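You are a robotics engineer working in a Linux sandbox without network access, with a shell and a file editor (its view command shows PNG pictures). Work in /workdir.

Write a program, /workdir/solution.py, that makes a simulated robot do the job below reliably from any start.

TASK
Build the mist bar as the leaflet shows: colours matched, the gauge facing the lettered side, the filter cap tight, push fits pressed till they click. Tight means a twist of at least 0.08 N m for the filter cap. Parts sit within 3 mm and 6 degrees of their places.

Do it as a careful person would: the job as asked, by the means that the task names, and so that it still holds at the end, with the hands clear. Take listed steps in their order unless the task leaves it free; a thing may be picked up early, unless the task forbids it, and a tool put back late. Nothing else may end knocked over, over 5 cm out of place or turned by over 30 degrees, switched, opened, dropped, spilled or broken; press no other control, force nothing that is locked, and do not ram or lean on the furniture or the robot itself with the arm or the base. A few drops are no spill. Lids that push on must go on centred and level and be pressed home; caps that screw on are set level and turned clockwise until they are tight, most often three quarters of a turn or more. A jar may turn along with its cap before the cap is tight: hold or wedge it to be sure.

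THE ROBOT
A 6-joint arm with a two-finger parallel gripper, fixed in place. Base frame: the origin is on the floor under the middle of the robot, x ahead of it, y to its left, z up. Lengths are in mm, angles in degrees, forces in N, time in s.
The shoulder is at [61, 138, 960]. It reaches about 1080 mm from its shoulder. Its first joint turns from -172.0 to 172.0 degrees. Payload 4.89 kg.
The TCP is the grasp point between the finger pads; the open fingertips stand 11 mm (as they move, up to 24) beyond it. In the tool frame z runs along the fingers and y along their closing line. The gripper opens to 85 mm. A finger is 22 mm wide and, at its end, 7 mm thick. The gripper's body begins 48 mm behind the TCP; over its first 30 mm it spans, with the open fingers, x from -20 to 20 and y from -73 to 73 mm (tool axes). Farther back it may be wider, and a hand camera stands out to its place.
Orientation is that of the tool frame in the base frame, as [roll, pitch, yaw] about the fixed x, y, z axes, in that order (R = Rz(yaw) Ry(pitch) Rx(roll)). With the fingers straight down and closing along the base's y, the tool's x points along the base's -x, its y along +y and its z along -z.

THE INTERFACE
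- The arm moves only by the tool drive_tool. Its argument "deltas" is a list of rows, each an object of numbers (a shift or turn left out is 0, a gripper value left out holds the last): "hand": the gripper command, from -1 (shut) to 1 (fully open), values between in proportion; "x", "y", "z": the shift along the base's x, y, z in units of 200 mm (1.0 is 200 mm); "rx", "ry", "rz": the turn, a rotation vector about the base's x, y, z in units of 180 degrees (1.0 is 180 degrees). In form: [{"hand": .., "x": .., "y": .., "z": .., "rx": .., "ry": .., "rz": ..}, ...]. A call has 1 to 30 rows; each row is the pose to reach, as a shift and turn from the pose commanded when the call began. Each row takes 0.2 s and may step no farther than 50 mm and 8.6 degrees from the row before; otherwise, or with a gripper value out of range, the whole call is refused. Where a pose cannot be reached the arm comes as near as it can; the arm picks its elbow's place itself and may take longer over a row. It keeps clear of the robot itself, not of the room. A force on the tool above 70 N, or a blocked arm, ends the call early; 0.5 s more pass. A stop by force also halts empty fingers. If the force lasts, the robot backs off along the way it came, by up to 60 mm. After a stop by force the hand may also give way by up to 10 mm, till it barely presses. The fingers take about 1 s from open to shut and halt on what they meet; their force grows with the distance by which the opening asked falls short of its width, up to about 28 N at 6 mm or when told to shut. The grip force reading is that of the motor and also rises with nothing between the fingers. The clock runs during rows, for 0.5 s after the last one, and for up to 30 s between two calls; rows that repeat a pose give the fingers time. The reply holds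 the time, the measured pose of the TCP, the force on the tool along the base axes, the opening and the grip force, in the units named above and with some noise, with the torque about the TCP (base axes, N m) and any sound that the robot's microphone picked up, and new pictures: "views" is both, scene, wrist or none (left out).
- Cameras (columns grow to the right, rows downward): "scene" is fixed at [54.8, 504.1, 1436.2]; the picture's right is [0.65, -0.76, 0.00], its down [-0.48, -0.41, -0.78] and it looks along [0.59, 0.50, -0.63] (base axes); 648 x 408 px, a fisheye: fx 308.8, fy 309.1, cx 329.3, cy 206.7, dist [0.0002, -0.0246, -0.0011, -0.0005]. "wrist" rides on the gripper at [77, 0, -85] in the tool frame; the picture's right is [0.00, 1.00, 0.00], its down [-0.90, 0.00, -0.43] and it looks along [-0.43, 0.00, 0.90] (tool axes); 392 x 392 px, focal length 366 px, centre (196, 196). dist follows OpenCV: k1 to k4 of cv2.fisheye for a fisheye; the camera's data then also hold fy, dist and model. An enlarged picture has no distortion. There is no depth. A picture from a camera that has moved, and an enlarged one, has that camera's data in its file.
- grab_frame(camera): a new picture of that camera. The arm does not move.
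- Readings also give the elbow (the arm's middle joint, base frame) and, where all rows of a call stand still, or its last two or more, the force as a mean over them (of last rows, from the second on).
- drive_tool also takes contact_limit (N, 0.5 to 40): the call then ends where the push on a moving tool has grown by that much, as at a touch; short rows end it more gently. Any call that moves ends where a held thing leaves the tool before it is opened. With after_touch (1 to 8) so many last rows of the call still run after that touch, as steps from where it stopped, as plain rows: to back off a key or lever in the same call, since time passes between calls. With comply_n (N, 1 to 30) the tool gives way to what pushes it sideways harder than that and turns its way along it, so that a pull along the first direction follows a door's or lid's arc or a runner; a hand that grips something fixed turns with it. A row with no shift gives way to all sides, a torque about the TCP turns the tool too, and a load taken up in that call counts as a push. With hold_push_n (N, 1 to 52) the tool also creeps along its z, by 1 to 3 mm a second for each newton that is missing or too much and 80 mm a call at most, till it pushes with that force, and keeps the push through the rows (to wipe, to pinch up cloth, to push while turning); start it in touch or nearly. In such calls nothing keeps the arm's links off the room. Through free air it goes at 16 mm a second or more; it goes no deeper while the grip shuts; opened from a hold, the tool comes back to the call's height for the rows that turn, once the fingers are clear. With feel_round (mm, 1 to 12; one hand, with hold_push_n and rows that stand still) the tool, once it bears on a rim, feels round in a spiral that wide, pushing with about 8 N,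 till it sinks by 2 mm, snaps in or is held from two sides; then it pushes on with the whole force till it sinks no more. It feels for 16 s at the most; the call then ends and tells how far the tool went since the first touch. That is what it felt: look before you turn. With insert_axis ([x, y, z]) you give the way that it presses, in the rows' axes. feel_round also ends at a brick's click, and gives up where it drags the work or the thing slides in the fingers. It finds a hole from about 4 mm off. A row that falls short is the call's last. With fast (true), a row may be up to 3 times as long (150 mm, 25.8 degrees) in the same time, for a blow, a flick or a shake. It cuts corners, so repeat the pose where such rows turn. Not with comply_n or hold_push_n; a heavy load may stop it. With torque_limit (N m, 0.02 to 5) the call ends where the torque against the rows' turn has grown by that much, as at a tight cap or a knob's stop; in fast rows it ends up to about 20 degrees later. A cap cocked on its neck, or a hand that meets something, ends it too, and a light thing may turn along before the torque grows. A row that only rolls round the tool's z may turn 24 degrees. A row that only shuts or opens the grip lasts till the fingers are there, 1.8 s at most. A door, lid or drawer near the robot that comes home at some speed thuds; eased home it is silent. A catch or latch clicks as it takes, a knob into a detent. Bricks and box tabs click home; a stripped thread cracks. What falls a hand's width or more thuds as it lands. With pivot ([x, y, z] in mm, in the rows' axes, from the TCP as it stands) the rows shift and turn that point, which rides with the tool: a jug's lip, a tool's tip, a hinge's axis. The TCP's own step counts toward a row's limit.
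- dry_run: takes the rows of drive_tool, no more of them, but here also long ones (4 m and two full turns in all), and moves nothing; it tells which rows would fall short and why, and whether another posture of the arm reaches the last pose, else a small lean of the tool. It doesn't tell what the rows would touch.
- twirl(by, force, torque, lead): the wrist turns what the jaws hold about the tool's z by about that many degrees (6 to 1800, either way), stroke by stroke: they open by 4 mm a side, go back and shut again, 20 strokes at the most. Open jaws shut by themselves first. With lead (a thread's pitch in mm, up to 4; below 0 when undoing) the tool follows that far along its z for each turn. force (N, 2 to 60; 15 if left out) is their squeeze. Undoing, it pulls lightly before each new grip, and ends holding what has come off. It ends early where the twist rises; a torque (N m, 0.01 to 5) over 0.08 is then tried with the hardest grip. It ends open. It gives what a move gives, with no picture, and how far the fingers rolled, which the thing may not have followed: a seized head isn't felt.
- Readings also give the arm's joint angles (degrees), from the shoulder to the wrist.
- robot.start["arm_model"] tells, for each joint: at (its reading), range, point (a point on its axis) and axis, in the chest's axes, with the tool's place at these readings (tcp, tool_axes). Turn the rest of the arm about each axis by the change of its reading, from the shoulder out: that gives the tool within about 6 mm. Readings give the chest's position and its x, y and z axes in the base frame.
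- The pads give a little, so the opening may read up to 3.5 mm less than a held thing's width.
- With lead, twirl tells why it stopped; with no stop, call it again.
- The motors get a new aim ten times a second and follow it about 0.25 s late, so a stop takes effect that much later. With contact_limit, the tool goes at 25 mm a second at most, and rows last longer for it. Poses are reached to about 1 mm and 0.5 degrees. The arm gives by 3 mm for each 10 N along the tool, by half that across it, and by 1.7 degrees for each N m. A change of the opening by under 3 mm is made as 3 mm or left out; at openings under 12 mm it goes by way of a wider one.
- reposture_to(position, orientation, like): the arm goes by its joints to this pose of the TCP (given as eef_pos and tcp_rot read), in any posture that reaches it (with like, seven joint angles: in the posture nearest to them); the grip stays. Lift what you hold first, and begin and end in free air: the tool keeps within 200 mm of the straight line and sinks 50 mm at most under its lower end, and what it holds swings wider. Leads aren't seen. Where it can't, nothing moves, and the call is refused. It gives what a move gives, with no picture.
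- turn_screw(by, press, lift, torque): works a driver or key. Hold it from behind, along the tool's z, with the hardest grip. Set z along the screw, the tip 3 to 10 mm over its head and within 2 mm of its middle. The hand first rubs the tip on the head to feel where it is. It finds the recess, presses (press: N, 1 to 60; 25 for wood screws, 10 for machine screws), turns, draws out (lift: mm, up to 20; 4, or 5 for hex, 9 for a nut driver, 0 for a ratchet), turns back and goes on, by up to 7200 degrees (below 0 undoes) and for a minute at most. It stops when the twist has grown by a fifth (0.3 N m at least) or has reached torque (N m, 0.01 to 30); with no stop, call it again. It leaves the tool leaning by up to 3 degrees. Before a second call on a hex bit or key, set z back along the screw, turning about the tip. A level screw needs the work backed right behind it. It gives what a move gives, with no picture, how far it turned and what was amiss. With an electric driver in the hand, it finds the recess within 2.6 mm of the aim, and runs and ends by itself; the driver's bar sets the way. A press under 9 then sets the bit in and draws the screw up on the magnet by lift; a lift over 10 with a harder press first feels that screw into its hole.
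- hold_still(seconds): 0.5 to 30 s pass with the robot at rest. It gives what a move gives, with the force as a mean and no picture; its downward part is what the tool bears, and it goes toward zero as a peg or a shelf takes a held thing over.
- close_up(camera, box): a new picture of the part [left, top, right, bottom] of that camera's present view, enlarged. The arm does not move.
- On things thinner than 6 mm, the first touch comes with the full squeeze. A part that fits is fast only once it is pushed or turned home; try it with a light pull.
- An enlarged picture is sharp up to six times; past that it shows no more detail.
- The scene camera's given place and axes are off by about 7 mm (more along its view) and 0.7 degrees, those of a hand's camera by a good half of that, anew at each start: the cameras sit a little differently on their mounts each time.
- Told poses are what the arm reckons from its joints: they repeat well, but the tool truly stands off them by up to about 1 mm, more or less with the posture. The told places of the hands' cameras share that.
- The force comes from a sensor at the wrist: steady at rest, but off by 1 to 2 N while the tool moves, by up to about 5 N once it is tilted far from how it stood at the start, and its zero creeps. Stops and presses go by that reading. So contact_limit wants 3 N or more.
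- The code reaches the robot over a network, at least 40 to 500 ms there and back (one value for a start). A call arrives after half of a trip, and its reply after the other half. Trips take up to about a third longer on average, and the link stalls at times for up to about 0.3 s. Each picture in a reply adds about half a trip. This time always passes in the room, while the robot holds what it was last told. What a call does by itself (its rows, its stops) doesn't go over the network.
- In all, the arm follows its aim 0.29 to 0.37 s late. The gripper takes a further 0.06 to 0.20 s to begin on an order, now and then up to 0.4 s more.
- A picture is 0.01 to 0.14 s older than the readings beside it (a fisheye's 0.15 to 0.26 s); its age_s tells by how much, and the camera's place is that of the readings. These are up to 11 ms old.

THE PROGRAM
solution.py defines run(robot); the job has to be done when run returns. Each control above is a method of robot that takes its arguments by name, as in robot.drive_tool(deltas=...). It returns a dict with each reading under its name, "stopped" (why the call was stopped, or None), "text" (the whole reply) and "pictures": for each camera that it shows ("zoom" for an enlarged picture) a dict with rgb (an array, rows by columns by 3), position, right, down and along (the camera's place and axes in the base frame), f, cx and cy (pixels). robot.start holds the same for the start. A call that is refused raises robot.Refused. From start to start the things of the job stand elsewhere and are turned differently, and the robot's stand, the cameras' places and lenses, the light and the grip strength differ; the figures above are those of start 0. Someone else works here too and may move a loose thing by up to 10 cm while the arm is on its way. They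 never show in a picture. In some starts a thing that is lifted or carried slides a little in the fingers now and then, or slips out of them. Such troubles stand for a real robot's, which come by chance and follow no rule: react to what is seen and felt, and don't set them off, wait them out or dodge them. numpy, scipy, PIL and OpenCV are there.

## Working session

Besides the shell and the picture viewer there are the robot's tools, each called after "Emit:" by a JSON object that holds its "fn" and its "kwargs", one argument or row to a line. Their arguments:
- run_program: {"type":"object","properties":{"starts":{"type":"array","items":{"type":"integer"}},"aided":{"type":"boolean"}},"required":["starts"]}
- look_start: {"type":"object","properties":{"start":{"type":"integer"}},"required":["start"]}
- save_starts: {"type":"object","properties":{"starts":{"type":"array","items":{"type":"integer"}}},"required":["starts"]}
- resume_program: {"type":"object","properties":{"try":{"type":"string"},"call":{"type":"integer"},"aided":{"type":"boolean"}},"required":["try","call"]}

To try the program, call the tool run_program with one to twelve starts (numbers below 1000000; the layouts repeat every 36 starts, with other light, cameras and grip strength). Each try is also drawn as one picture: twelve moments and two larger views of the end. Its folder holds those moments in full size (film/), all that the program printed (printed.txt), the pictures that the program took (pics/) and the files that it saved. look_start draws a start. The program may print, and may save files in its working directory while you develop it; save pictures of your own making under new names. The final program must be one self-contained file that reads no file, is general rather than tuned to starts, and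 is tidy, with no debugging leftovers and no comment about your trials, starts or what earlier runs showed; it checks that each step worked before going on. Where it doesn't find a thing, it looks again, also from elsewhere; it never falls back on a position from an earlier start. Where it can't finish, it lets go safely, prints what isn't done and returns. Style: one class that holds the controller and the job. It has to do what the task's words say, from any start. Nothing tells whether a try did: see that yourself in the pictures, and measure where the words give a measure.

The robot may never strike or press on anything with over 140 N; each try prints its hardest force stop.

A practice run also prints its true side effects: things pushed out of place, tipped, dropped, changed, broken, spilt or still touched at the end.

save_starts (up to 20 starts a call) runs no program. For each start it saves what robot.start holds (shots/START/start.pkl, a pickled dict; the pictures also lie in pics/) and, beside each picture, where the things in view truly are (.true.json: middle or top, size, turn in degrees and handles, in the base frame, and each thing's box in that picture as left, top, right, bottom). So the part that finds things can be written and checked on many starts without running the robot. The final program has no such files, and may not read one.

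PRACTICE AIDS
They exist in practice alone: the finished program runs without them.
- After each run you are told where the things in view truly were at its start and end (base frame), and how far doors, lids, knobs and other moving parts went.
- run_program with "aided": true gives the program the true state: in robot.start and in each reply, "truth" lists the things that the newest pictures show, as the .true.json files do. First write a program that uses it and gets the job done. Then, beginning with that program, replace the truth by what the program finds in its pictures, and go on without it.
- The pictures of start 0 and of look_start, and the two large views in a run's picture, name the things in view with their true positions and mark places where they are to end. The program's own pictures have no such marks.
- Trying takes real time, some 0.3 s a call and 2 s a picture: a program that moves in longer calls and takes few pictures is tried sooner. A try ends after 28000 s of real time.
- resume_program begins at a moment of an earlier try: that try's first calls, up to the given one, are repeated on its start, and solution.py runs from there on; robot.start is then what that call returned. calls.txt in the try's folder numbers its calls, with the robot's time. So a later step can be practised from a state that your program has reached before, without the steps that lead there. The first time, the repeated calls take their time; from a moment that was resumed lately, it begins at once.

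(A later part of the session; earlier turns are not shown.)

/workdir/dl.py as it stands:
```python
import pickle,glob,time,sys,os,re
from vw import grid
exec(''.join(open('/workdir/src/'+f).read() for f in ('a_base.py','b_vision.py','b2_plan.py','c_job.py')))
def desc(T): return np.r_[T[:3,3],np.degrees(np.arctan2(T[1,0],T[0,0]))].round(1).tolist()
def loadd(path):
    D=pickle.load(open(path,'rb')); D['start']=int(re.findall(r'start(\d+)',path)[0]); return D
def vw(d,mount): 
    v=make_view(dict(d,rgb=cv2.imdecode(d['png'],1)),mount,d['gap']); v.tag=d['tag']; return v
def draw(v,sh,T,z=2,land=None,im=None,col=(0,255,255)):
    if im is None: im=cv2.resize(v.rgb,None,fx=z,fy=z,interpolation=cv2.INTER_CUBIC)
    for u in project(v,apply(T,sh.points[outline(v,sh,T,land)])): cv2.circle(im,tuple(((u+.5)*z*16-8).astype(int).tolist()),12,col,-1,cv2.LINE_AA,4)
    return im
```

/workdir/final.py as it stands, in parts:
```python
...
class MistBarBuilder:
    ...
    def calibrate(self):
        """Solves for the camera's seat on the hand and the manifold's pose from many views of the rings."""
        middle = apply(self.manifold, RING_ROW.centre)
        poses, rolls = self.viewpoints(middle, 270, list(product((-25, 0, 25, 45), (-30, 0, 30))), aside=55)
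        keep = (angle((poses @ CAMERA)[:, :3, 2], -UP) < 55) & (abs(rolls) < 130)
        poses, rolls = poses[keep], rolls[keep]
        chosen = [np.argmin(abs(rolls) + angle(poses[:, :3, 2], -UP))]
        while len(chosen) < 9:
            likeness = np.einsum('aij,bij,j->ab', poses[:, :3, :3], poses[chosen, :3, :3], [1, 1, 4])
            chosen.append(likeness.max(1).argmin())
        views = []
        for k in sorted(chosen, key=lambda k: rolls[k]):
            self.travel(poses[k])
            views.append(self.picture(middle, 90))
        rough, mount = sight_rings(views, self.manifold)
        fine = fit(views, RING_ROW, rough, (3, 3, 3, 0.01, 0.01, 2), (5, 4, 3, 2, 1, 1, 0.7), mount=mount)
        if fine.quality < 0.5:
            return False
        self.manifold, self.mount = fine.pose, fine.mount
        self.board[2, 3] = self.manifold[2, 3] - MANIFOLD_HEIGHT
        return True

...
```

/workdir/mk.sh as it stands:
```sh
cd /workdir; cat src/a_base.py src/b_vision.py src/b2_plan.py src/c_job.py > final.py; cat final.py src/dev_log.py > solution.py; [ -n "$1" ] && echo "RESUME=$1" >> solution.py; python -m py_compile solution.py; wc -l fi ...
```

```bash
cd /workdir && for s in 3030 3031 3024 3039 252 239 255 266 3036 3041; do echo "== $s"; grep -h -E 'calibrate|get_bearings BOARD' runs/029_start$s/log.txt | cut -c1-200; for o in runs/02[0-8]_start$s runs/019_start$s; do [ -f $o/log.txt ] && grep -h -E '\] calibrate|get_bearings BOARD' $o/log.txt | cut -c1-200 | sed 's/^/   old /'; done; done 2>&1 | head -90
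```

```text
== 3030
  78.2   fit#1 calibrate RING_ROW q0.57 shown 2340 d [-0.1, -0.1, -0.4] rot [0.0, 0.0, -0.1]
  78.2 [25] calibrate (True, [587.2, 418.8, 770.1, -45.7, 0.0], [-1.2, 0.0, 4.0], [0.32, -0.03, 0.14])
 112.4   fit#2 get_bearings BOARD q0.47 shown 6163 d [-2.6, -3.6, -0.0] rot [-0.0, 0.0, 0.1]
   old   75.6 [25] calibrate (True, [587.8, 419.4, 770.1, -47.1, 0.0], [0.5, 1.0, 3.6], [0.52, -0.39, 1.45])
   old  109.3   fit#2 get_bearings BOARD q0.16 shown 6157 d [-1.8, -5.6, -0.0] rot [0.0, 0.0, 0.1]
== 3031
  71.1   fit#1 calibrate RING_ROW q0.79 shown 2340 d [-0.1, -0.0, -0.4] rot [0.0, -0.0, 0.1]
  71.1 [25] calibrate (True, [639.3, 617.6, 770.4, -44.5, 0.0], [-1.2, 0.3, -5.8], [-0.35, 0.4, 0.3])
 114.1   fit#2 get_bearings BOARD q0.49 shown 5538 d [-3.3, 0.6, -0.0] rot [-0.1, 0.1, -0.0]
   old   71.2 [25] calibrate (True, [639.7, 617.9, 770.4, -45.4, 0.0], [0.8, 0.3, -5.7], [-0.38, -0.05, 1.14])
   old  113.3   fit#2 get_bearings BOARD q0.27 shown 5256 d [-4.9, 2.5, -0.0] rot [-0.0, 0.0, -0.4]
== 3024
  69.8   fit#1 calibrate RING_ROW q0.69 shown 2340 d [0.1, 0.0, -0.4] rot [-0.0, -0.0, 0.1]
  69.8 [25] calibrate (True, [597.0, 442.7, 770.1, -43.3, 0.0], [-2.7, 0.7, -1.5], [-0.21, 0.52, -0.3])
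 101.4   fit#2 get_bearings BOARD q0.65 shown 5134 d [-3.4, 3.3, -0.0] rot [-0.0, 0.1, 0.2]
   old   70.2 [25] calibrate (True, [597.1, 442.7, 770.0, -43.5, 0.0], [-2.2, 0.6, -0.9], [-0.2, 0.38, -0.13])
   old  100.8   fit#2 get_bearings BOARD q0.55 shown 5134 d [-3.4, 3.0, -0.0] rot [-0.0, 0.1, 0.1]
== 3039
  84.5   fit#1 calibrate RING_ROW q0.73 shown 2324 d [-0.0, -0.0, -0.4] rot [0.0, 0.0, -0.1]
  84.5 [29] calibrate (True, [515.8, 508.3, 769.9, 138.0, 0.0], [3.5, 1.5, -1.7], [-0.6, 0.03, 0.25])
 115.1   fit#2 get_bearings BOARD q0.53 shown 4845 d [2.3, 6.7, -0.0] rot [-0.0, 0.1, 0.6]
   old   86.3 [29] calibrate (True, [515.6, 508.3, 770.1, 137.7, 0.0], [3.8, 1.6, -2.0], [-0.6, -0.05, 0.46])
   old  116.5   fit#2 get_bearings BOARD q0.43 shown 4856 d [2.6, 6.5, -0.0] rot [-0.0, 0.1, 0.5]
== 252
  68.1   fit#1 calibrate RING_ROW q0.80 shown 2340 d [0.0, -0.0, -0.4] rot [0.0, 0.0, 0.1]
  68.1 [25] calibrate (True, [596.2, 442.1, 769.4, -43.3, 0.0], [1.5, -0.9, -1.8], [0.28, 0.02, -0.63])
 101.4   fit#2 get_bearings BOARD q0.50 shown 6331 d [-5.7, -3.4, -0.0] rot [-0.0, 0.0, 0.1]
   old   69.2 [25] calibrate (True, [596.1, 442.0, 769.5, -43.0, 0.0], [0.7, -0.3, -1.8], [0.4, 0.19, -0.9])
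   old  103.3   fit#3 get_bearings BOARD q0.45 shown 6343 d [-5.8, -3.9, -0.0] rot [-0.0, 0.0, 0.2]
== 239
  71.3   fit#1 calibrate RING_ROW q0.86 shown 2318 d [-0.0, -0.0, -0.5] rot [0.0, 0.0, -0.0]
  71.3 [25] calibrate (True, [667.2, 407.9, 770.4, -43.6, 0.0], [3.0, -1.6, -5.1], [0.13, -0.64, -0.53])
 105.8   fit#2 get_bearings BOARD q0.54 shown 6109 d [-2.8, -8.2, -0.0] rot [-0.0, 0.0, 0.2]
   old   66.8 [25] calibrate (True, [667.2, 407.9, 770.3, -43.4, 0.0], [2.7, -2.0, -5.0], [0.03, -0.61, -0.69])
   old  103.2   fit#3 get_bearings BOARD q0.50 shown 6133 d [-3.0, -7.9, -0.0] rot [-0.0, 0.1, 0.2]
== 255
  72.3   fit#1 calibrate RING_ROW q0.84 shown 2340 d [0.0, -0.0, -0.4] rot [0.0, -0.0, -0.0]
  72.3 [25] calibrate (True, [622.9, 669.2, 770.6, 138.7, 0.0], [0.2, 5.7, -2.6], [-0.29, -0.17, -0.23])
 116.7   fit#2 get_bearings BOARD q0.64 shown 4026 d [5.5, 4.2, -0.0] rot [-0.1, 0.1, -0.4]
   old   72.5 [25] calibrate (False, [617.4, 667.4, 762.4, 138.4, 0.0], [0.0, 0.0, 0.0], [0.0, 0.0, 0.0])
   old  149.6 [51] calibrate (False, [619.7, 668.9, 753.6, 138.5, 0.0], [0.0, 0.0, 0.0], [0.0, 0.0, 0.0])
   old  224.7 [77] calibrate (True, [622.8, 669.0, 770.2, 138.2, 0.0], [0.9, 5.0, -2.2], [-0.43, -0.35, 0.27])
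   old  269.7   fit#9 get_bearings BOARD q0.43 shown 4173 d [1.2, 0.8, -0.0] rot [-0.0, 0.0, -0.4]
== 266
  71.3   fit#1 calibrate RING_ROW q0.89 shown 2336 d [-0.0, 0.0, -0.4] rot [-0.0, 0.0, 0.0]
  71.3 [25] calibrate (True, [582.0, 513.7, 770.6, -45.1, 0.0], [-2.6, -2.9, -8.1], [0.27, -0.58, -0.17])
 108.8   fit#2 get_bearings BOARD q0.56 shown 6367 d [0.1, -11.0, -0.0] rot [-0.0, 0.0, -0.2]
   old   69.6 [25] calibrate (False, [582.7, 526.2, 764.8, -45.3, 0.0], [0.0, 0.0, 0.0], [0.0, 0.0, 0.0])
   old  143.7 [51] calibrate (False, [582.8, 526.1, 765.4, -45.2, 0.0], [0.0, 0.0, 0.0], [0.0, 0.0, 0.0])
   old  214.2 [77] calibrate (False, [582.9, 526.3, 764.8, -45.5, 0.0], [0.0, 0.0, 0.0], [0.0, 0.0, 0.0])
== 3036
  70.6   fit#1 calibrate RING_ROW q0.88 shown 2340 d [-0.0, 0.0, -0.4] rot [0.0, 0.0, -0.1]
  70.6 [25] calibrate (True, [678.9, 528.4, 770.0, -52.1, 0.0], [-1.7, 1.0, 4.5], [0.52, 0.08, 0.2])
 106.7   fit#2 get_bearings BOARD q0.52 shown 5893 d [-1.8, -3.8, -0.0] rot [-0.0, 0.0, 0.1]
   old   67.7 [25] calibrate (True, [678.9, 528.4, 770.0, -51.9, 0.0], [-2.3, 1.0, 4.6], [0.52, 0.21, 0.0])
   old  104.2   fit#2 get_bearings BOARD q0.54 shown 5887 d [-2.3, -3.4, -0.0] rot [-0.0, 0.0, 0.1]
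== 3041
  69.6   fit#1 calibrate RING_ROW q0.90 shown 2340 d [-0.0, 0.0, -0.5] rot [-0.0, -0.0, -0.0]
  69.6 [25] calibrate (True, [579.2, 575.3, 770.1, -67.9, 0.0], [1.5, 3.6, 0.0], [0.09, -0.5, 0.36])
 105.9   fit#2 get_bearings BOARD q0.56 shown 4636 d [3.6, -0.1, -0.0] rot [-0.1, 0.1, -0.2]
   old   71.2 [25] calibrate (True, [579.3, 575.3, 770.2, -68.0, 0.0], [1.3, 3.4, 0.1], [0.05, -0.46, 0.41])
   old  107.0   fit#2 get_bearings BOARD q0.55 shown 4606 d [3.8, -0.1, -0.0] rot [-0.1, 0.1, -0.2]
```

```bash
cd /workdir && grep -h 'calibrate RING_ROW' runs/0{19,20,21,22,23,25,28,29}_*/log.txt | sed 's/.* q\([0-9.]*\) .*/\1/' | sort -n | tr '\n' ' '; echo; grep 'calibrate RING_ROW' runs/0{19,20,21,22,23,25,28,29}_*/log.txt | grep -E 'q0\.[0-6]' | cut -c1-140; python fv.py 400 029_start3030:1 2>&1 | tail -3; cat fv.py | head -40
```

```text
0.14 0.20 0.20 0.21 0.24 0.57 0.60 0.66 0.66 0.69 0.69 0.70 0.72 0.73 0.75 0.75 0.75 0.76 0.76 0.77 0.77 0.78 0.79 0.79 0.79 0.79 0.79 0.79 0.80 0.80 0.80 0.80 0.80 0.80 0.81 0.81 0.81 0.81 0.82 0.82 0.82 0.82 0.82 0.82 0.83 0.83 0.83 0.83 0.83 0.83 0.84 0.84 0.84 0.84 0.85 0.85 0.85 0.85 0.86 0.86 0.86 0.86 0.86 0.86 0.86 0.87 0.87 0.87 0.87 0.88 0.88 0.88 0.88 0.88 0.88 0.88 0.89 0.89 0.89 0.89 0.90 0.90 0.90 0.90 0.91 0.92 
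runs/021_start255/log.txt:  72.5   fit#2 calibrate RING_ROW q0.24 shown 2340 d [-0.5, -0.4, 0.2] rot [-0.0, -0.0, -1.1]
runs/021_start255/log.txt: 149.6   fit#5 calibrate RING_ROW q0.20 shown 2291 d [-2.6, 0.8, 2.8] rot [-0.0, -0.0, 0.8]
runs/021_start266/log.txt:  69.6   fit#2 calibrate RING_ROW q0.14 shown 2340 d [1.7, -2.2, 0.7] rot [-0.0, -0.0, 0.5]
runs/021_start266/log.txt: 143.7   fit#5 calibrate RING_ROW q0.21 shown 2340 d [1.0, 0.4, 2.8] rot [0.0, -0.0, 1.1]
runs/021_start266/log.txt: 214.2   fit#8 calibrate RING_ROW q0.20 shown 2340 d [1.7, -0.2, 3.2] rot [0.0, -0.0, 1.8]
runs/022_start1013/log.txt:  70.1   fit#1 calibrate RING_ROW q0.66 shown 2340 d [0.1, 0.0, -0.6] rot [0.0, 0.0, -0.6]
runs/028_start3024/log.txt:  70.2   fit#1 calibrate RING_ROW q0.66 shown 2340 d [0.1, 0.0, -0.4] rot [-0.0, -0.0, 0.2]
runs/028_start3030/log.txt:  75.6   fit#1 calibrate RING_ROW q0.60 shown 2340 d [0.0, 0.1, -0.5] rot [-0.0, -0.0, -1.2]
runs/028_start3039/log.txt:  86.3   fit#1 calibrate RING_ROW q0.69 shown 2340 d [-0.0, 0.0, -0.5] rot [0.0, 0.0, -0.4]
runs/029_start3024/log.txt:  69.8   fit#1 calibrate RING_ROW q0.69 shown 2340 d [0.1, 0.0, -0.4] rot [-0.0, -0.0, 0.1]
runs/029_start3030/log.txt:  78.2   fit#1 calibrate RING_ROW q0.57 shown 2340 d [-0.1, -0.1, -0.4] rot [0.0, 0.0, -0.1]
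# fv.py RUN:fit,fit ... : draw logged fits
exec(open('/workdir/dl.py').read())
def shp(n): return PARTS[n].shape if n in PARTS else globals()[n]
def loadrun(r): return pickle.load(open(glob.glob('runs/%s*/data.pkl'%r if '_' in r else 'runs/*_start%s/data.pkl'%r)[-1],'rb'))
def pv(D,i): d=D['pics'][i]; return vw(d,d['mount'])
def fviews(D,f):
    V=[]
    for i,c,m in zip(f['ids'],f['cams'],f['masks']):
        v=pv(D,i); v.camera=c; v.fingers=cv2.imdecode(m,0); V.append(v)
    return V
def fland(f): return None if f['things'] is None else terrain(f['board'],[(shp(n),T) for n,T in f['things']])
if __name__=='__main__':
    ims=[];lab=[]
    for a in sys.argv[2:]:
        r,ks=a.split(':'); D=loadrun(r)
        for k in ks.split(','):
            if k[0]=='p': ims.append(cv2.resize(pv(D,int(k[1:])).rgb,None,fx=2,fy=2)); lab.append(r[-3:]+' '+k); continue
            f=D['fits'][int(k)]
            for v in fviews(D,f): ims.append(draw(v,shp(f['thing']),f['pose'],2,fland(f))); lab.append('%s #%s %s q%.2f'%(r[-3:],k,f['who'],f['q']))
    size=int(sys.argv[1]); grid(ims,cols=min(len(ims),1800//size),size=size,labels=lab)
```

View /workdir/tmp/a.png

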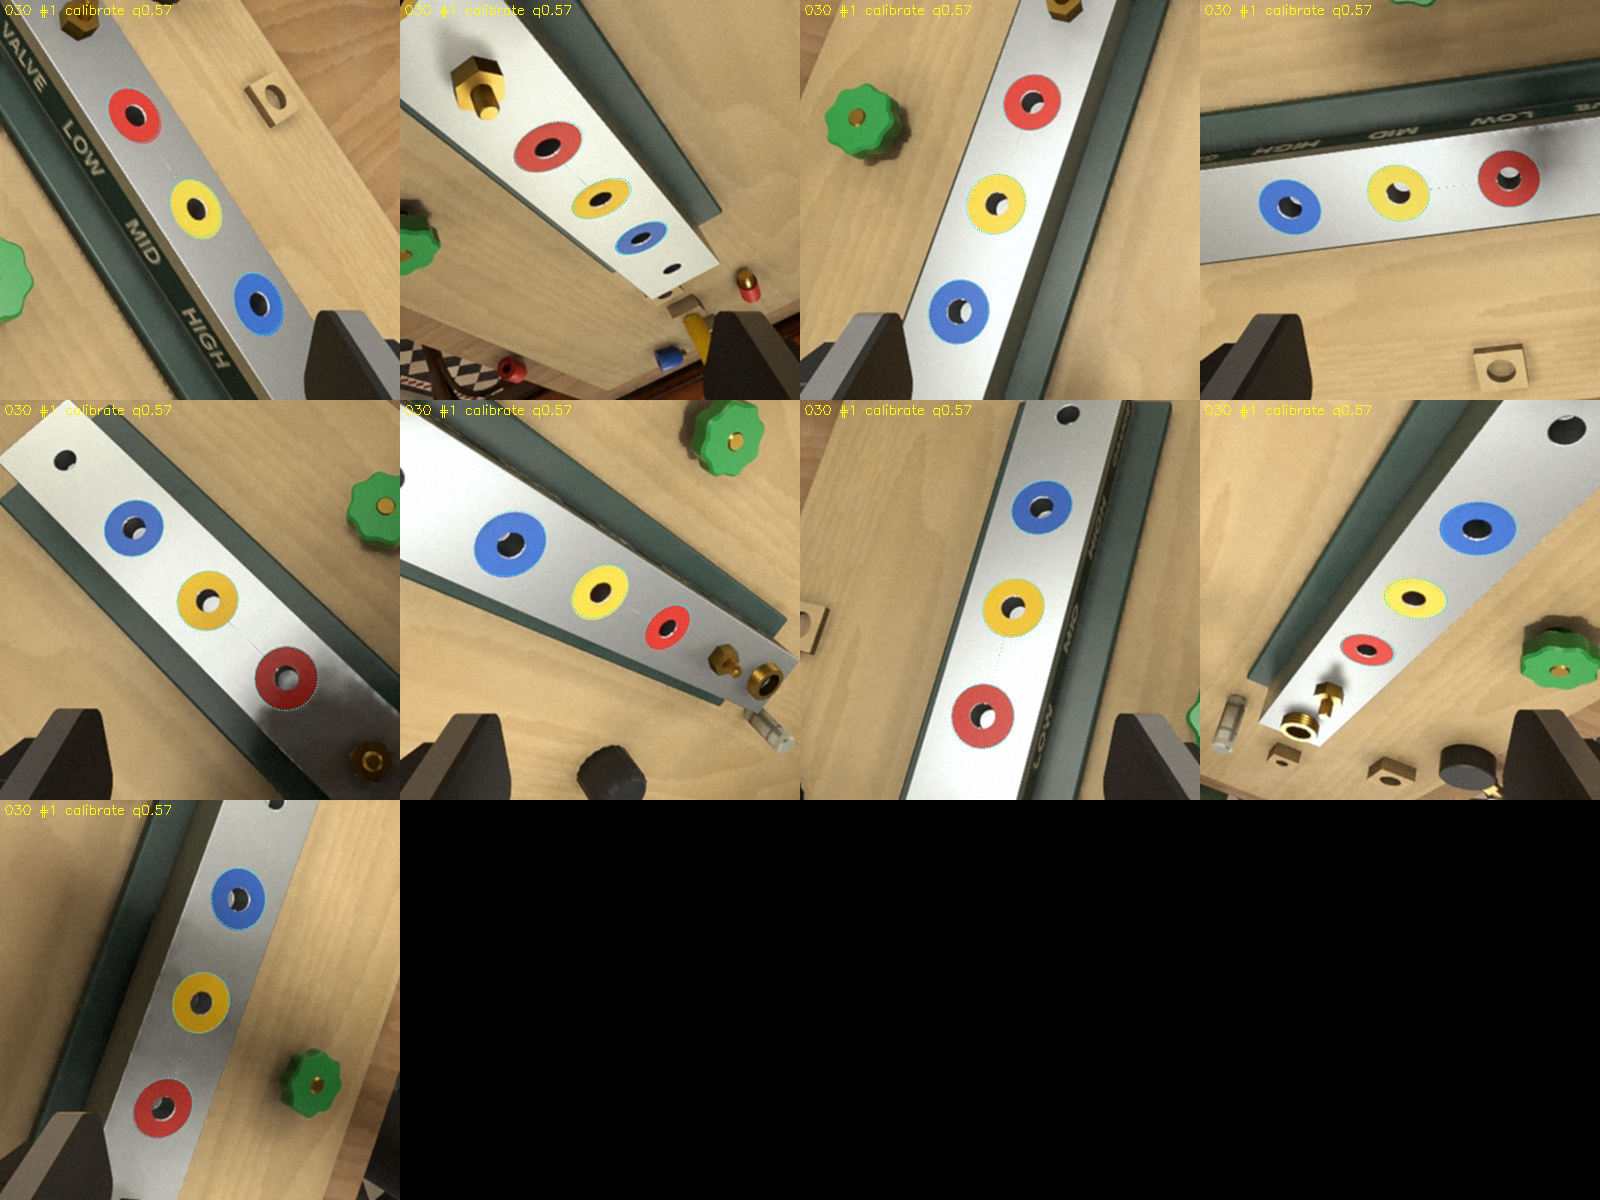

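```bash
cd /workdir && sed -i 's/if fine.quality < 0.5:/if fine.quality < 0.4:/' src/c_job.py && sh mk.sh && cp final.py tmp/final_v8.py
```

```text
1541 final.py
```

Emit:
{"fn": "run_program", "kwargs": {
  "starts": [3042,3043,3044,3045,3047,3048,3049,3050,3051,3052]
}}

```text
start 3042: the program ran to its end; ended at 1247 s after 463 calls; force stops 0; side effects: none; picture: runs/030_start3042/film.png
truly, at the start (base frame, mm): mist bar manifold middle [628.0, 550.0, 760.0], turned 96.0 degrees; filter cartridge middle [496.0, 381.0, 754.0], turned -53.0 degrees; riser pipe middle [732.0, 292.0, 739.0], turned 108.0 degrees; mist nozzle middle [764.0, 378.0, 741.0], turned 117.0 degrees; riser pipe middle [773.0, 278.0, 763.0], turned -45.0 degrees; mist nozzle middle [589.0, 235.0, 729.0], turned -10.0 degrees; riser pipe middle [815.0, 235.0, 769.0], turned -45.0 degrees; mist nozzle middle [883.0, 197.0, 729.0], turned -41.0 degrees; filter cap middle [289.0, 665.0, 747.0], turned 104.0 degrees; valve wheel middle [861.0, 349.0, 743.0], turned 13.0 degrees; pressure gauge middle [455.0, 468.0, 741.0], turned -113.0 degrees
truly, at the end (base frame, mm): mist bar manifold middle [628.0, 550.0, 760.0], turned 96.0 degrees; riser pipe middle [630.0, 530.0, 782.0], turned 153.0 degrees; mist nozzle middle [630.0, 530.0, 811.0], turned -101.0 degrees; riser pipe middle [624.0, 580.0, 788.0], turned 0.0 degrees; mist nozzle middle [624.0, 580.0, 823.0], turned -153.0 degrees; riser pipe middle [619.0, 630.0, 794.0], turned 2.0 degrees; mist nozzle middle [619.0, 630.0, 835.0], turned 112.0 degrees; filter cap middle [640.0, 431.0, 786.0], turned 90.0 degrees; valve wheel middle [635.0, 480.0, 789.0], turned 51.0 degrees; pressure gauge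 middle [614.0, 679.0, 788.0], turned 96.0 degrees; mist bar board middle [603.0, 497.0, 732.0], turned -45.0 degrees; mist bar leaflet middle [974.0, 795.0, 853.0], turned -46.0 degrees
The mist bar is built.
final leans [1.2, 0.5, 0.6]

start 3043: the program ran to its end; ended at 1170 s after 435 calls; force stops 0; side effects: none; picture: runs/030_start3043/film.png
truly, at the start (base frame, mm): mist bar manifold middle [705.0, 495.0, 760.0], turned -48.0 degrees; filter cartridge middle [462.0, 546.0, 754.0], turned -12.0 degrees; riser pipe middle [841.0, 293.0, 739.0], turned 24.0 degrees; mist nozzle middle [856.0, 122.0, 741.0], turned -26.0 degrees; riser pipe middle [874.0, 270.0, 763.0], turned -48.0 degrees; mist nozzle middle [683.0, 233.0, 729.0], turned 122.0 degrees; riser pipe middle [914.0, 226.0, 769.0], turned -48.0 degrees; mist nozzle middle [750.0, 335.0, 741.0], turned 74.0 degrees; filter cap middle [357.0, 542.0, 735.0], turned 57.0 degrees; valve wheel middle [768.0, 595.0, 743.0], turned -10.0 degrees; pressure gauge middle [573.0, 758.0, 741.0], turned 14.0 degrees
truly, at the end (base frame, mm): mist bar manifold middle [707.0, 494.0, 760.0], turned -48.0 degrees; riser pipe middle [694.0, 509.0, 782.0], turned -129.0 degrees; mist nozzle middle [694.0, 509.0, 811.0], turned -121.0 degrees; riser pipe middle [727.0, 471.0, 788.0], turned -19.0 degrees; mist nozzle middle [727.0, 471.0, 823.0], turned -146.0 degrees; riser pipe middle [761.0, 434.0, 794.0], turned -14.0 degrees; mist nozzle middle [761.0, 434.0, 835.0], turned -113.0 degrees; filter cap middle [627.0, 583.0, 786.0], turned 28.0 degrees; valve wheel middle [660.0, 546.0, 789.0], turned -48.0 degrees; pressure gauge middle [794.0, 397.0, 788.0], turned -48.0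 degrees; mist bar board middle [716.0, 498.0, 732.0], turned -48.0 degrees
The mist bar is built.
final leans [0.2, 0.7, 0.2]

start 3044: the program ran to its end; ended at 1207 s after 425 calls; force stops 0; side effects: none; picture: runs/030_start3044/film.png
truly, at the start (base frame, mm): mist bar manifold middle [639.0, 477.0, 760.0], turned -45.0 degrees; filter cartridge middle [529.0, 700.0, 754.0], turned -67.0 degrees; riser pipe middle [825.0, 214.0, 739.0], turned -53.0 degrees; mist nozzle middle [663.0, 180.0, 729.0], turned 149.0 degrees; riser pipe middle [819.0, 261.0, 763.0], turned -45.0 degrees; riser pipe middle [861.0, 219.0, 769.0], turned -45.0 degrees; mist nozzle middle [822.0, 67.0, 729.0], turned 11.0 degrees; filter cap middle [394.0, 645.0, 747.0], turned -125.0 degrees; valve wheel middle [804.0, 506.0, 743.0], turned -77.0 degrees; pressure gauge middle [560.0, 409.0, 741.0], turned 93.0 degrees
truly, at the end (base frame, mm): mist bar manifold middle [638.0, 477.0, 760.0], turned -45.0 degrees; riser pipe middle [625.0, 491.0, 782.0], turned -123.0 degrees; mist nozzle middle [625.0, 491.0, 811.0], turned 99.0 degrees; riser pipe middle [660.0, 456.0, 788.0], turned -7.0 degrees; mist nozzle middle [660.0, 456.0, 823.0], turned -148.0 degrees; riser pipe middle [695.0, 420.0, 794.0], turned -16.0 degrees; mist nozzle middle [695.0, 421.0, 835.0], turned -36.0 degrees; filter cap middle [554.0, 562.0, 786.0], turned -124.0 degrees; valve wheel middle [589.0, 526.0, 789.0], turned -135.0 degrees; pressure gauge middle [731.0, 385.0, 788.0], turned -45.0 degrees; mist bar board middle [650.0, 480.0, 732.0], turned -45.0 degrees
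truly, parts that move: saucers drawer slides from 0 (shut) to 270 (open) mm: 0 at the start, 0 to 0 on the way, 0 at the end
The mist bar is built.
final leans [0.8, 0.7, 0.7]

start 3045: the program ran to its end; ended at 1353 s after 466 calls; force stops 0; side effects: none; picture: runs/030_start3045/film.png
truly, at the start (base frame, mm): mist bar manifold middle [715.0, 559.0, 760.0], turned -47.0 degrees; filter cartridge middle [426.0, 784.0, 754.0], turned 16.0 degrees; riser pipe middle [859.0, 358.0, 739.0], turned 36.0 degrees; mist nozzle middle [951.0, 537.0, 741.0], turned 47.0 degrees; riser pipe middle [889.0, 337.0, 763.0], turned -47.0 degrees; mist nozzle middle [599.0, 438.0, 729.0], turned 174.0 degrees; riser pipe middle [930.0, 294.0, 769.0], turned -47.0 degrees; mist nozzle middle [805.0, 364.0, 741.0], turned 113.0 degrees; filter cap middle [483.0, 603.0, 747.0], turned -8.0 degrees; valve wheel middle [488.0, 744.0, 743.0], turned 110.0 degrees; pressure gauge middle [585.0, 697.0, 741.0], turned -110.0 degrees
truly, at the end (base frame, mm): mist bar manifold middle [715.0, 559.0, 760.0], turned -47.0 degrees; riser pipe middle [701.0, 573.0, 782.0], turned -36.0 degrees; mist nozzle middle [701.0, 573.0, 811.0], turned 148.0 degrees; riser pipe middle [736.0, 537.0, 788.0], turned -40.0 degrees; mist nozzle middle [736.0, 537.0, 823.0], turned -111.0 degrees; riser pipe middle [770.0, 500.0, 794.0], turned -40.0 degrees; mist nozzle middle [770.0, 500.0, 835.0], turned -155.0 degrees; filter cap middle [633.0, 646.0, 786.0], turned -16.0 degrees; valve wheel middle [667.0, 609.0, 789.0], turned 88.0 degrees; pressure gauge middle [804.0, 464.0, 788.0], turned -46.0 degrees; mist bar board middle [726.0, 561.0, 732.0], turned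 -47.0 degrees
truly, parts that move: saucers drawer slides from 0 (shut) to 270 (open) mm: 0 at the start, 0 to 0 on the way, 0 at the end
The mist bar is built.
final leans [0.7, 0.8, 0.7]

start 3047: the program ran to its end; ended at 1279 s after 440 calls; force stops 0; side effects: none; picture: runs/030_start3047/film.png
truly, at the start (base frame, mm): mist bar manifold middle [664.0, 412.0, 760.0], turned -44.0 degrees; filter cartridge middle [616.0, 642.0, 754.0], turned 113.0 degrees; riser pipe middle [841.0, 158.0, 739.0], turned 37.0 degrees; mist nozzle middle [968.0, 165.0, 741.0], turned -75.0 degrees; riser pipe middle [850.0, 201.0, 763.0], turned -44.0 degrees; mist nozzle middle [853.0, 339.0, 741.0], turned 128.0 degrees; riser pipe middle [893.0, 159.0, 769.0], turned -44.0 degrees; mist nozzle middle [642.0, 296.0, 741.0], turned 79.0 degrees; filter cap middle [429.0, 627.0, 747.0], turned 50.0 degrees; valve wheel middle [463.0, 397.0, 743.0], turned -96.0 degrees; pressure gauge middle [612.0, 368.0, 741.0], turned -161.0 degrees
truly, at the end (base frame, mm): mist bar manifold middle [663.0, 412.0, 760.0], turned -44.0 degrees; riser pipe middle [649.0, 426.0, 782.0], turned -42.0 degrees; mist nozzle middle [649.0, 426.0, 811.0], turned 113.0 degrees; riser pipe middle [686.0, 391.0, 788.0], turned -27.0 degrees; mist nozzle middle [685.0, 391.0, 823.0], turned -115.0 degrees; riser pipe middle [722.0, 357.0, 794.0], turned -20.0 degrees; mist nozzle middle [722.0, 357.0, 835.0], turned -165.0 degrees; filter cap middle [577.0, 495.0, 786.0], turned 19.0 degrees; valve wheel middle [613.0, 460.0, 789.0], turned -134.0 degrees; pressure gauge middle [758.0, 322.0, 788.0], turned -43.0 degrees; mist bar board middle [675.0, 416.0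, 732.0], turned -44.0 degrees
truly, parts that move: saucers drawer slides from 0 (shut) to 270 (open) mm: 0 at the start, 0 to 0 on the way, 0 at the end
The mist bar is built.
final leans [0.2, 0.7, 0.5]

start 3048: the program ran to its end; ended at 1204 s after 437 calls; force stops 0; side effects: none; picture: runs/030_start3048/film.png
truly, at the start (base frame, mm): mist bar manifold middle [626.0, 488.0, 760.0], turned -31.0 degrees; filter cartridge middle [517.0, 442.0, 754.0], turned -151.0 degrees; riser pipe middle [783.0, 279.0, 739.0], turned -143.0 degrees; mist nozzle middle [595.0, 327.0, 729.0], turned -161.0 degrees; riser pipe middle [886.0, 235.0, 769.0], turned -45.0 degrees; mist nozzle middle [489.0, 424.0, 729.0], turned 45.0 degrees; filter cap middle [288.0, 620.0, 738.0], turned 145.0 degrees; valve wheel middle [926.0, 429.0, 743.0], turned 143.0 degrees; pressure gauge middle [641.0, 672.0, 741.0], turned 52.0 degrees
truly, at the end (base frame, mm): mist bar manifold middle [626.0, 488.0, 760.0], turned -31.0 degrees; riser pipe middle [609.0, 498.0, 782.0], turned -109.0 degrees; mist nozzle middle [609.0, 498.0, 811.0], turned 177.0 degrees; riser pipe middle [652.0, 473.0, 788.0], turned -11.0 degrees; mist nozzle middle [652.0, 473.0, 823.0], turned -59.0 degrees; riser pipe middle [695.0, 447.0, 794.0], turned -6.0 degrees; mist nozzle middle [695.0, 447.0, 835.0], turned -153.0 degrees; filter cap middle [523.0, 549.0, 786.0], turned -113.0 degrees; valve wheel middle [566.0, 524.0, 789.0], turned 97.0 degrees; pressure gauge middle [738.0, 421.0, 788.0], turned -32.0 degrees; mist bar board middle [674.0, 497.0, 732.0], turned -45.0 degrees
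truly, parts that move: saucers drawer slides from 0 (shut) to 270 (open) mm: 0 at the start, 0 to 0 on the way, 0 at the end
The mist bar is built.
final leans [0.2, 0.4, 0.4]

start 3049: the program ran to its end; ended at 1348 s after 522 calls; force stops 0; side effects: none; picture: runs/030_start3049/film.png
truly, at the start (base frame, mm): mist bar manifold middle [591.0, 426.0, 760.0], turned -45.0 degrees; filter cartridge middle [515.0, 239.0, 742.0], turned 112.0 degrees; riser pipe middle [730.0, 205.0, 739.0], turned -126.0 degrees; mist nozzle middle [549.0, 207.0, 729.0], turned 85.0 degrees; riser pipe middle [773.0, 210.0, 763.0], turned -45.0 degrees; mist nozzle middle [779.0, 342.0, 741.0], turned -51.0 degrees; riser pipe middle [815.0, 168.0, 769.0], turned -45.0 degrees; mist nozzle middle [765.0, 412.0, 741.0], turned 174.0 degrees; filter cap middle [398.0, 381.0, 741.0], turned -21.0 degrees; valve wheel middle [729.0, 501.0, 743.0], turned -90.0 degrees; pressure gauge middle [354.0, 409.0, 729.0], turned 52.0 degrees
truly, at the end (base frame, mm): mist bar manifold middle [591.0, 425.0, 760.0], turned -45.0 degrees; riser pipe middle [577.0, 439.0, 782.0], turned -14.0 degrees; mist nozzle middle [577.0, 439.0, 811.0], turned -112.0 degrees; riser pipe middle [613.0, 404.0, 788.0], turned -39.0 degrees; mist nozzle middle [613.0, 403.0, 823.0], turned -103.0 degrees; riser pipe middle [648.0, 368.0, 794.0], turned -41.0 degrees; mist nozzle middle [648.0, 368.0, 835.0], turned -136.0 degrees; filter cap middle [506.0, 510.0, 786.0], turned -4.0 degrees; valve wheel middle [542.0, 474.0, 789.0], turned -135.0 degrees; pressure gauge middle [683.0, 333.0, 788.0], turned -44.0 degrees; mist bar board middle [603.0, 429.0, 732.0],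 turned -45.0 degrees
The mist bar is built.
final leans [0.4, 0.8, 1.2]

start 3050: the program ran to its end; ended at 1156 s after 421 calls; force stops 0; side effects: none; picture: runs/030_start3050/film.png
truly, at the start (base frame, mm): mist bar manifold middle [744.0, 416.0, 760.0], turned 136.0 degrees; filter cartridge middle [749.0, 291.0, 754.0], turned -38.0 degrees; riser pipe middle [925.0, 277.0, 739.0], turned 44.0 degrees; mist nozzle middle [751.0, 226.0, 741.0], turned -18.0 degrees; riser pipe middle [906.0, 231.0, 763.0], turned -43.0 degrees; mist nozzle middle [921.0, 129.0, 741.0], turned 43.0 degrees; riser pipe middle [949.0, 190.0, 769.0], turned -43.0 degrees; mist nozzle middle [857.0, 133.0, 741.0], turned -68.0 degrees; filter cap middle [381.0, 615.0, 747.0], turned 74.0 degrees; valve wheel middle [977.0, 408.0, 743.0], turned 112.0 degrees; pressure gauge middle [772.0, 501.0, 741.0], turned -146.0 degrees; mist bar board middle [730.0, 445.0, 732.0], turned -43.0 degrees
truly, at the end (base frame, mm): mist bar manifold middle [744.0, 416.0, 760.0], turned 136.0 degrees; riser pipe middle [758.0, 402.0, 782.0], turned 93.0 degrees; mist nozzle middle [758.0, 402.0, 811.0], turned -131.0 degrees; riser pipe middle [722.0, 437.0, 788.0], turned -24.0 degrees; mist nozzle middle [722.0, 437.0, 823.0], turned -138.0 degrees; riser pipe middle [686.0, 472.0, 794.0], turned -21.0 degrees; mist nozzle middle [686.0, 472.0, 835.0], turned 176.0 degrees; filter cap middle [829.0, 332.0, 786.0], turned 49.0 degrees; valve wheel middle [793.0, 367.0, 789.0], turned 90.0 degrees; pressure gauge middle [650.0, 506.0, 788.0], turned 136.0 degrees; mist bar board middle [730.0, 445.0, 732.0], turned -43.0 degrees
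truly, parts that move: saucers drawer slides from 0 (shut) to 270 (open) mm: 0 at the start, 0 to 0 on the way, 0 at the end
The mist bar is built.
final leans [1.1, 0.7, 1.3]

start 3051: the program ran to its end; ended at 1211 s after 439 calls; force stops 0; side effects: none; picture: runs/030_start3051/film.png
truly, at the start (base frame, mm): mist bar manifold middle [508.0, 546.0, 760.0], turned -37.0 degrees; filter cartridge middle [140.0, 726.0, 754.0], turned 96.0 degrees; riser pipe middle [736.0, 384.0, 739.0], turned -168.0 degrees; mist nozzle middle [752.0, 552.0, 741.0], turned -174.0 degrees; riser pipe middle [697.0, 351.0, 763.0], turned -43.0 degrees; mist nozzle middle [581.0, 614.0, 741.0], turned 26.0 degrees; riser pipe middle [741.0, 310.0, 769.0], turned -43.0 degrees; mist nozzle middle [484.0, 415.0, 741.0], turned 142.0 degrees; filter cap middle [375.0, 702.0, 747.0], turned 33.0 degrees; valve wheel middle [337.0, 536.0, 743.0], turned -91.0 degrees; pressure gauge middle [441.0, 474.0, 741.0], turned 12.0 degrees; plant guide card middle [958.0, -145.0, 829.0], turned -113.0 degrees; plant guide card middle [665.0, -442.0, 829.0], turned -129.0 degrees
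truly, at the end (base frame, mm): mist bar manifold middle [508.0, 546.0, 760.0], turned -37.0 degrees; riser pipe middle [493.0, 558.0, 782.0], turned -100.0 degrees; mist nozzle middle [493.0, 558.0, 811.0], turned 97.0 degrees; riser pipe middle [532.0, 527.0, 788.0], turned -15.0 degrees; mist nozzle middle [532.0, 527.0, 823.0], turned -135.0 degrees; riser pipe middle [572.0, 497.0, 794.0], turned -8.0 degrees; mist nozzle middle [572.0, 497.0, 835.0], turned -8.0 degrees; filter cap middle [413.0, 618.0, 786.0], turned 41.0 degrees; valve wheel middle [453.0, 588.0, 789.0], turned -172.0 degrees; pressure gauge middle [612.0, 467.0, 788.0], turned -37.0 degrees; mist bar board middle [521.0, 565.0, 732.0], turned -43.0 degrees
truly, parts that move: saucers drawer slides from 0 (shut) to 270 (open) mm: 0 at the start, 0 to 0 on the way, 0 at the end
The mist bar is built.
final leans [0.4, 0.8, 0.8]

start 3052: the program ran to its end; ended at 1144 s after 413 calls; force stops 0; side effects: none; picture: runs/030_start3052/film.png
truly, at the start (base frame, mm): mist bar manifold middle [612.0, 490.0, 760.0], turned 136.0 degrees; riser pipe middle [865.0, 342.0, 739.0], turned 98.0 degrees; mist nozzle middle [913.0, 347.0, 741.0], turned 144.0 degrees; riser pipe middle [822.0, 294.0, 763.0], turned -46.0 degrees; mist nozzle middle [912.0, 427.0, 741.0], turned -51.0 degrees; riser pipe middle [864.0, 250.0, 769.0], turned -46.0 degrees; mist nozzle middle [851.0, 424.0, 741.0], turned -156.0 degrees; filter cap middle [465.0, 748.0, 747.0], turned 161.0 degrees; valve wheel middle [784.0, 480.0, 743.0], turned 131.0 degrees; pressure gauge middle [561.0, 740.0, 741.0], turned -76.0 degrees; mist bar board middle [657.0, 516.0, 732.0], turned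 -46.0 degrees
truly, at the end (base frame, mm): mist bar manifold middle [612.0, 490.0, 760.0], turned 136.0 degrees; riser pipe middle [626.0, 477.0, 782.0], turned 115.0 degrees; mist nozzle middle [626.0, 477.0, 811.0], turned -34.0 degrees; riser pipe middle [590.0, 511.0, 788.0], turned -41.0 degrees; mist nozzle middle [590.0, 511.0, 823.0], turned -136.0 degrees; riser pipe middle [554.0, 546.0, 794.0], turned -26.0 degrees; mist nozzle middle [554.0, 546.0, 836.0], turned 92.0 degrees; filter cap middle [698.0, 407.0, 786.0], turned 118.0 degrees; valve wheel middle [662.0, 442.0, 789.0], turned 91.0 degrees; pressure gauge middle [517.0, 580.0, 788.0], turned 137.0 degrees; mist bar board middle [657.0, 516.0, 732.0], turned -46.0 degrees
truly, parts that move: saucers drawer slides from 0 (shut) to 270 (open) mm: 0 at the start, 0 to 0 on the way, 0 at the end
The mist bar is built.
final leans [0.7, 0.3, 0.3]
```

```bash
cd /workdir && python st.py 030 30 | cut -c1-900; grep -h 'look_at_seat blue nozzle' runs/030_start3052/log.txt; grep -n 'seen_at_seat' runs/030_start3052/log.txt | tail -8 | cut -c1-160
```

```text
start3042 1247.0 172 plans 14 | pick#9 fcap q0.69; feel rris; 659.1 insert False; held#26 rris 37>52 w15 q0.28>0.34 d0.0 r0 DOUBT; 673.6 ASIDE rris; 693.8 search True; feel rris; held#46 rnoz 30>60 w19 q0.62>0.8 d2.7 r1; pick#59 bnoz q0.19; 1041.7 pick False; 1060.3 search True; pick#66 ggau q0.69; feel ggau; reach@1205.6
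start3043 1170.2 194 plans 12 | held#40 rnoz 33>60 w19 q0.76>0.83 d2.8 r2; feel rnoz; 869.0 straighten None
start3044 1206.4 195 plans 14 | pick#53 bnoz q0.00; 921.1 pick False; 944.8 search True
start3045 1352.2 170 plans 13 | 947.6 straighten None; 1167.8 straighten None; reach@1307.0
start3047 1278.7 218 plans 14 | 335.8 ASIDE rnoz; 358.0 search True; held#53 bnoz 0>0 w19 q0.24>0.33 d0.0 r0 DOUBT; 967.2 lay_down False; 974.2 ASIDE bnoz; 995.1 search True
start3048 1203.9 182 plans 14 | held#67 ggau 0>0 w18 q0.16>0.76 d4.4 r6; feel ggau
start3049 1347.4 208 plans 19 | pick#9 fcap q0.57; 1015.4 confirm False; 1046.0 pick False; 1061.6 confirm False; 1083.9 pick False; 1096.3 confirm False; 1120.5 pick False; 1136.2 confirm False; 1157.0 pick False; 1169.4 confirm False; 1193.3 pick False; 1205.8 confirm False; 1227.1 pick False; 1239.6 confirm False
start3050 1155.7 166 plans 13 | held#24 rris 37>52 w15 q0.64>0.78 d3.1 r1; SLIP@743.8 bris; 765.3 confirm False; 791.3 pick False; 884.3 straighten None
start3051 1210.9 212 plans 15 | SLIP@314.7 fcar; 339.4 search True; SLIP@372.6 fcar; 396.1 search True; pick#11 fcap q0.02; 461.6 pick False; 480.4 search True; pick#12 fcap q0.65; SLIP@826.8 bris; 852.4 search True; held#44 rnoz 38>51 w19 q0.52>0.88 d4.0 r3
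start3052 1143.4 170 plans 13 | pick#9 fcap q0.68
find_bench [0.41 0.45 0.5  0.52 0.57]
calibrate [0.57 0.64 0.74 0.76 0.83]
get_bearings [0.47 0.49 0.51 0.56 0.61]
pick [0.   0.69 0.8  0.88 0.96]
measure_held [0.16 0.56 0.66 0.79 0.9 ]
track_manifold [0.45 0.63 0.7  0.82 0.9 ]
seen_at_seat [0.09 0.13 0.17 0.65 0.81]
cartridge [0, 0, 0, 0, 0, 0, 0, 0, 0, 0]
cap [0, 0, 0, 0, 0, 0, 0, 0, 0, 0]
wheel [19, 20, 22, 23, 23, 23, 24, 24, 24, 25]
riser [11, 12, 14, 14, 14, 14, 15, 15, 15, 15, 15, 15, 15, 15, 15, 16, 16, 16, 16, 16, 16, 16, 16, 17, 18, 18, 18, 18, 19, 33]
nozzle [11, 11, 12, 12, 12, 12, 12, 12, 12, 12, 12, 12, 12, 13, 13, 13, 13, 13, 13, 13, 13, 14, 14, 14, 14, 14, 14, 14, 14, 14]
gauge [0, 0, 0, 2, 9, 17, 17, 18, 18, 20, 20, 20, 20, 21, 21, 24]
1035.3 [368] look_at_seat blue nozzle lean 0.2
1143.4 [413] look_at_seat blue nozzle lean 0.3
373:1100.0   fit#83 seen_at_seat gauge q0.19 shown 345 d [0.5, -1.2, -5.7] rot [1.4, -5.0, -15.2]
374:1100.0   fit#84 seen_at_seat gauge q0.15 shown 344 d [-1.1, -1.1, 0.7] rot [-1.9, -4.6, -9.7]
379:1117.5   fit#86 seen_at_seat red nozzle q0.75 shown 262 d [0.1, -0.1, 0.1] rot [0.5, 0.4, -2.7]
380:1117.5   fit#87 seen_at_seat red nozzle q0.74 shown 262 d [0.1, -0.1, -5.9] rot [0.5, 0.4, 2.4]
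383:1130.6   fit#89 seen_at_seat red nozzle q0.78 shown 261 d [0.1, 0.0, 0.1] rot [-0.2, 0.2, -2.7]
384:1130.6   fit#90 seen_at_seat red nozzle q0.77 shown 261 d [0.1, 0.1, -5.8] rot [-0.1, 0.1, 4.4]
387:1143.4   fit#92 seen_at_seat red nozzle q0.74 shown 262 d [0.1, 0.1, 0.5] rot [-0.2, 0.2, -1.2]
388:1143.4   fit#93 seen_at_seat red nozzle q0.74 shown 261 d [0.1, 0.1, -5.4] rot [-0.2, 0.2, 1.5]
```

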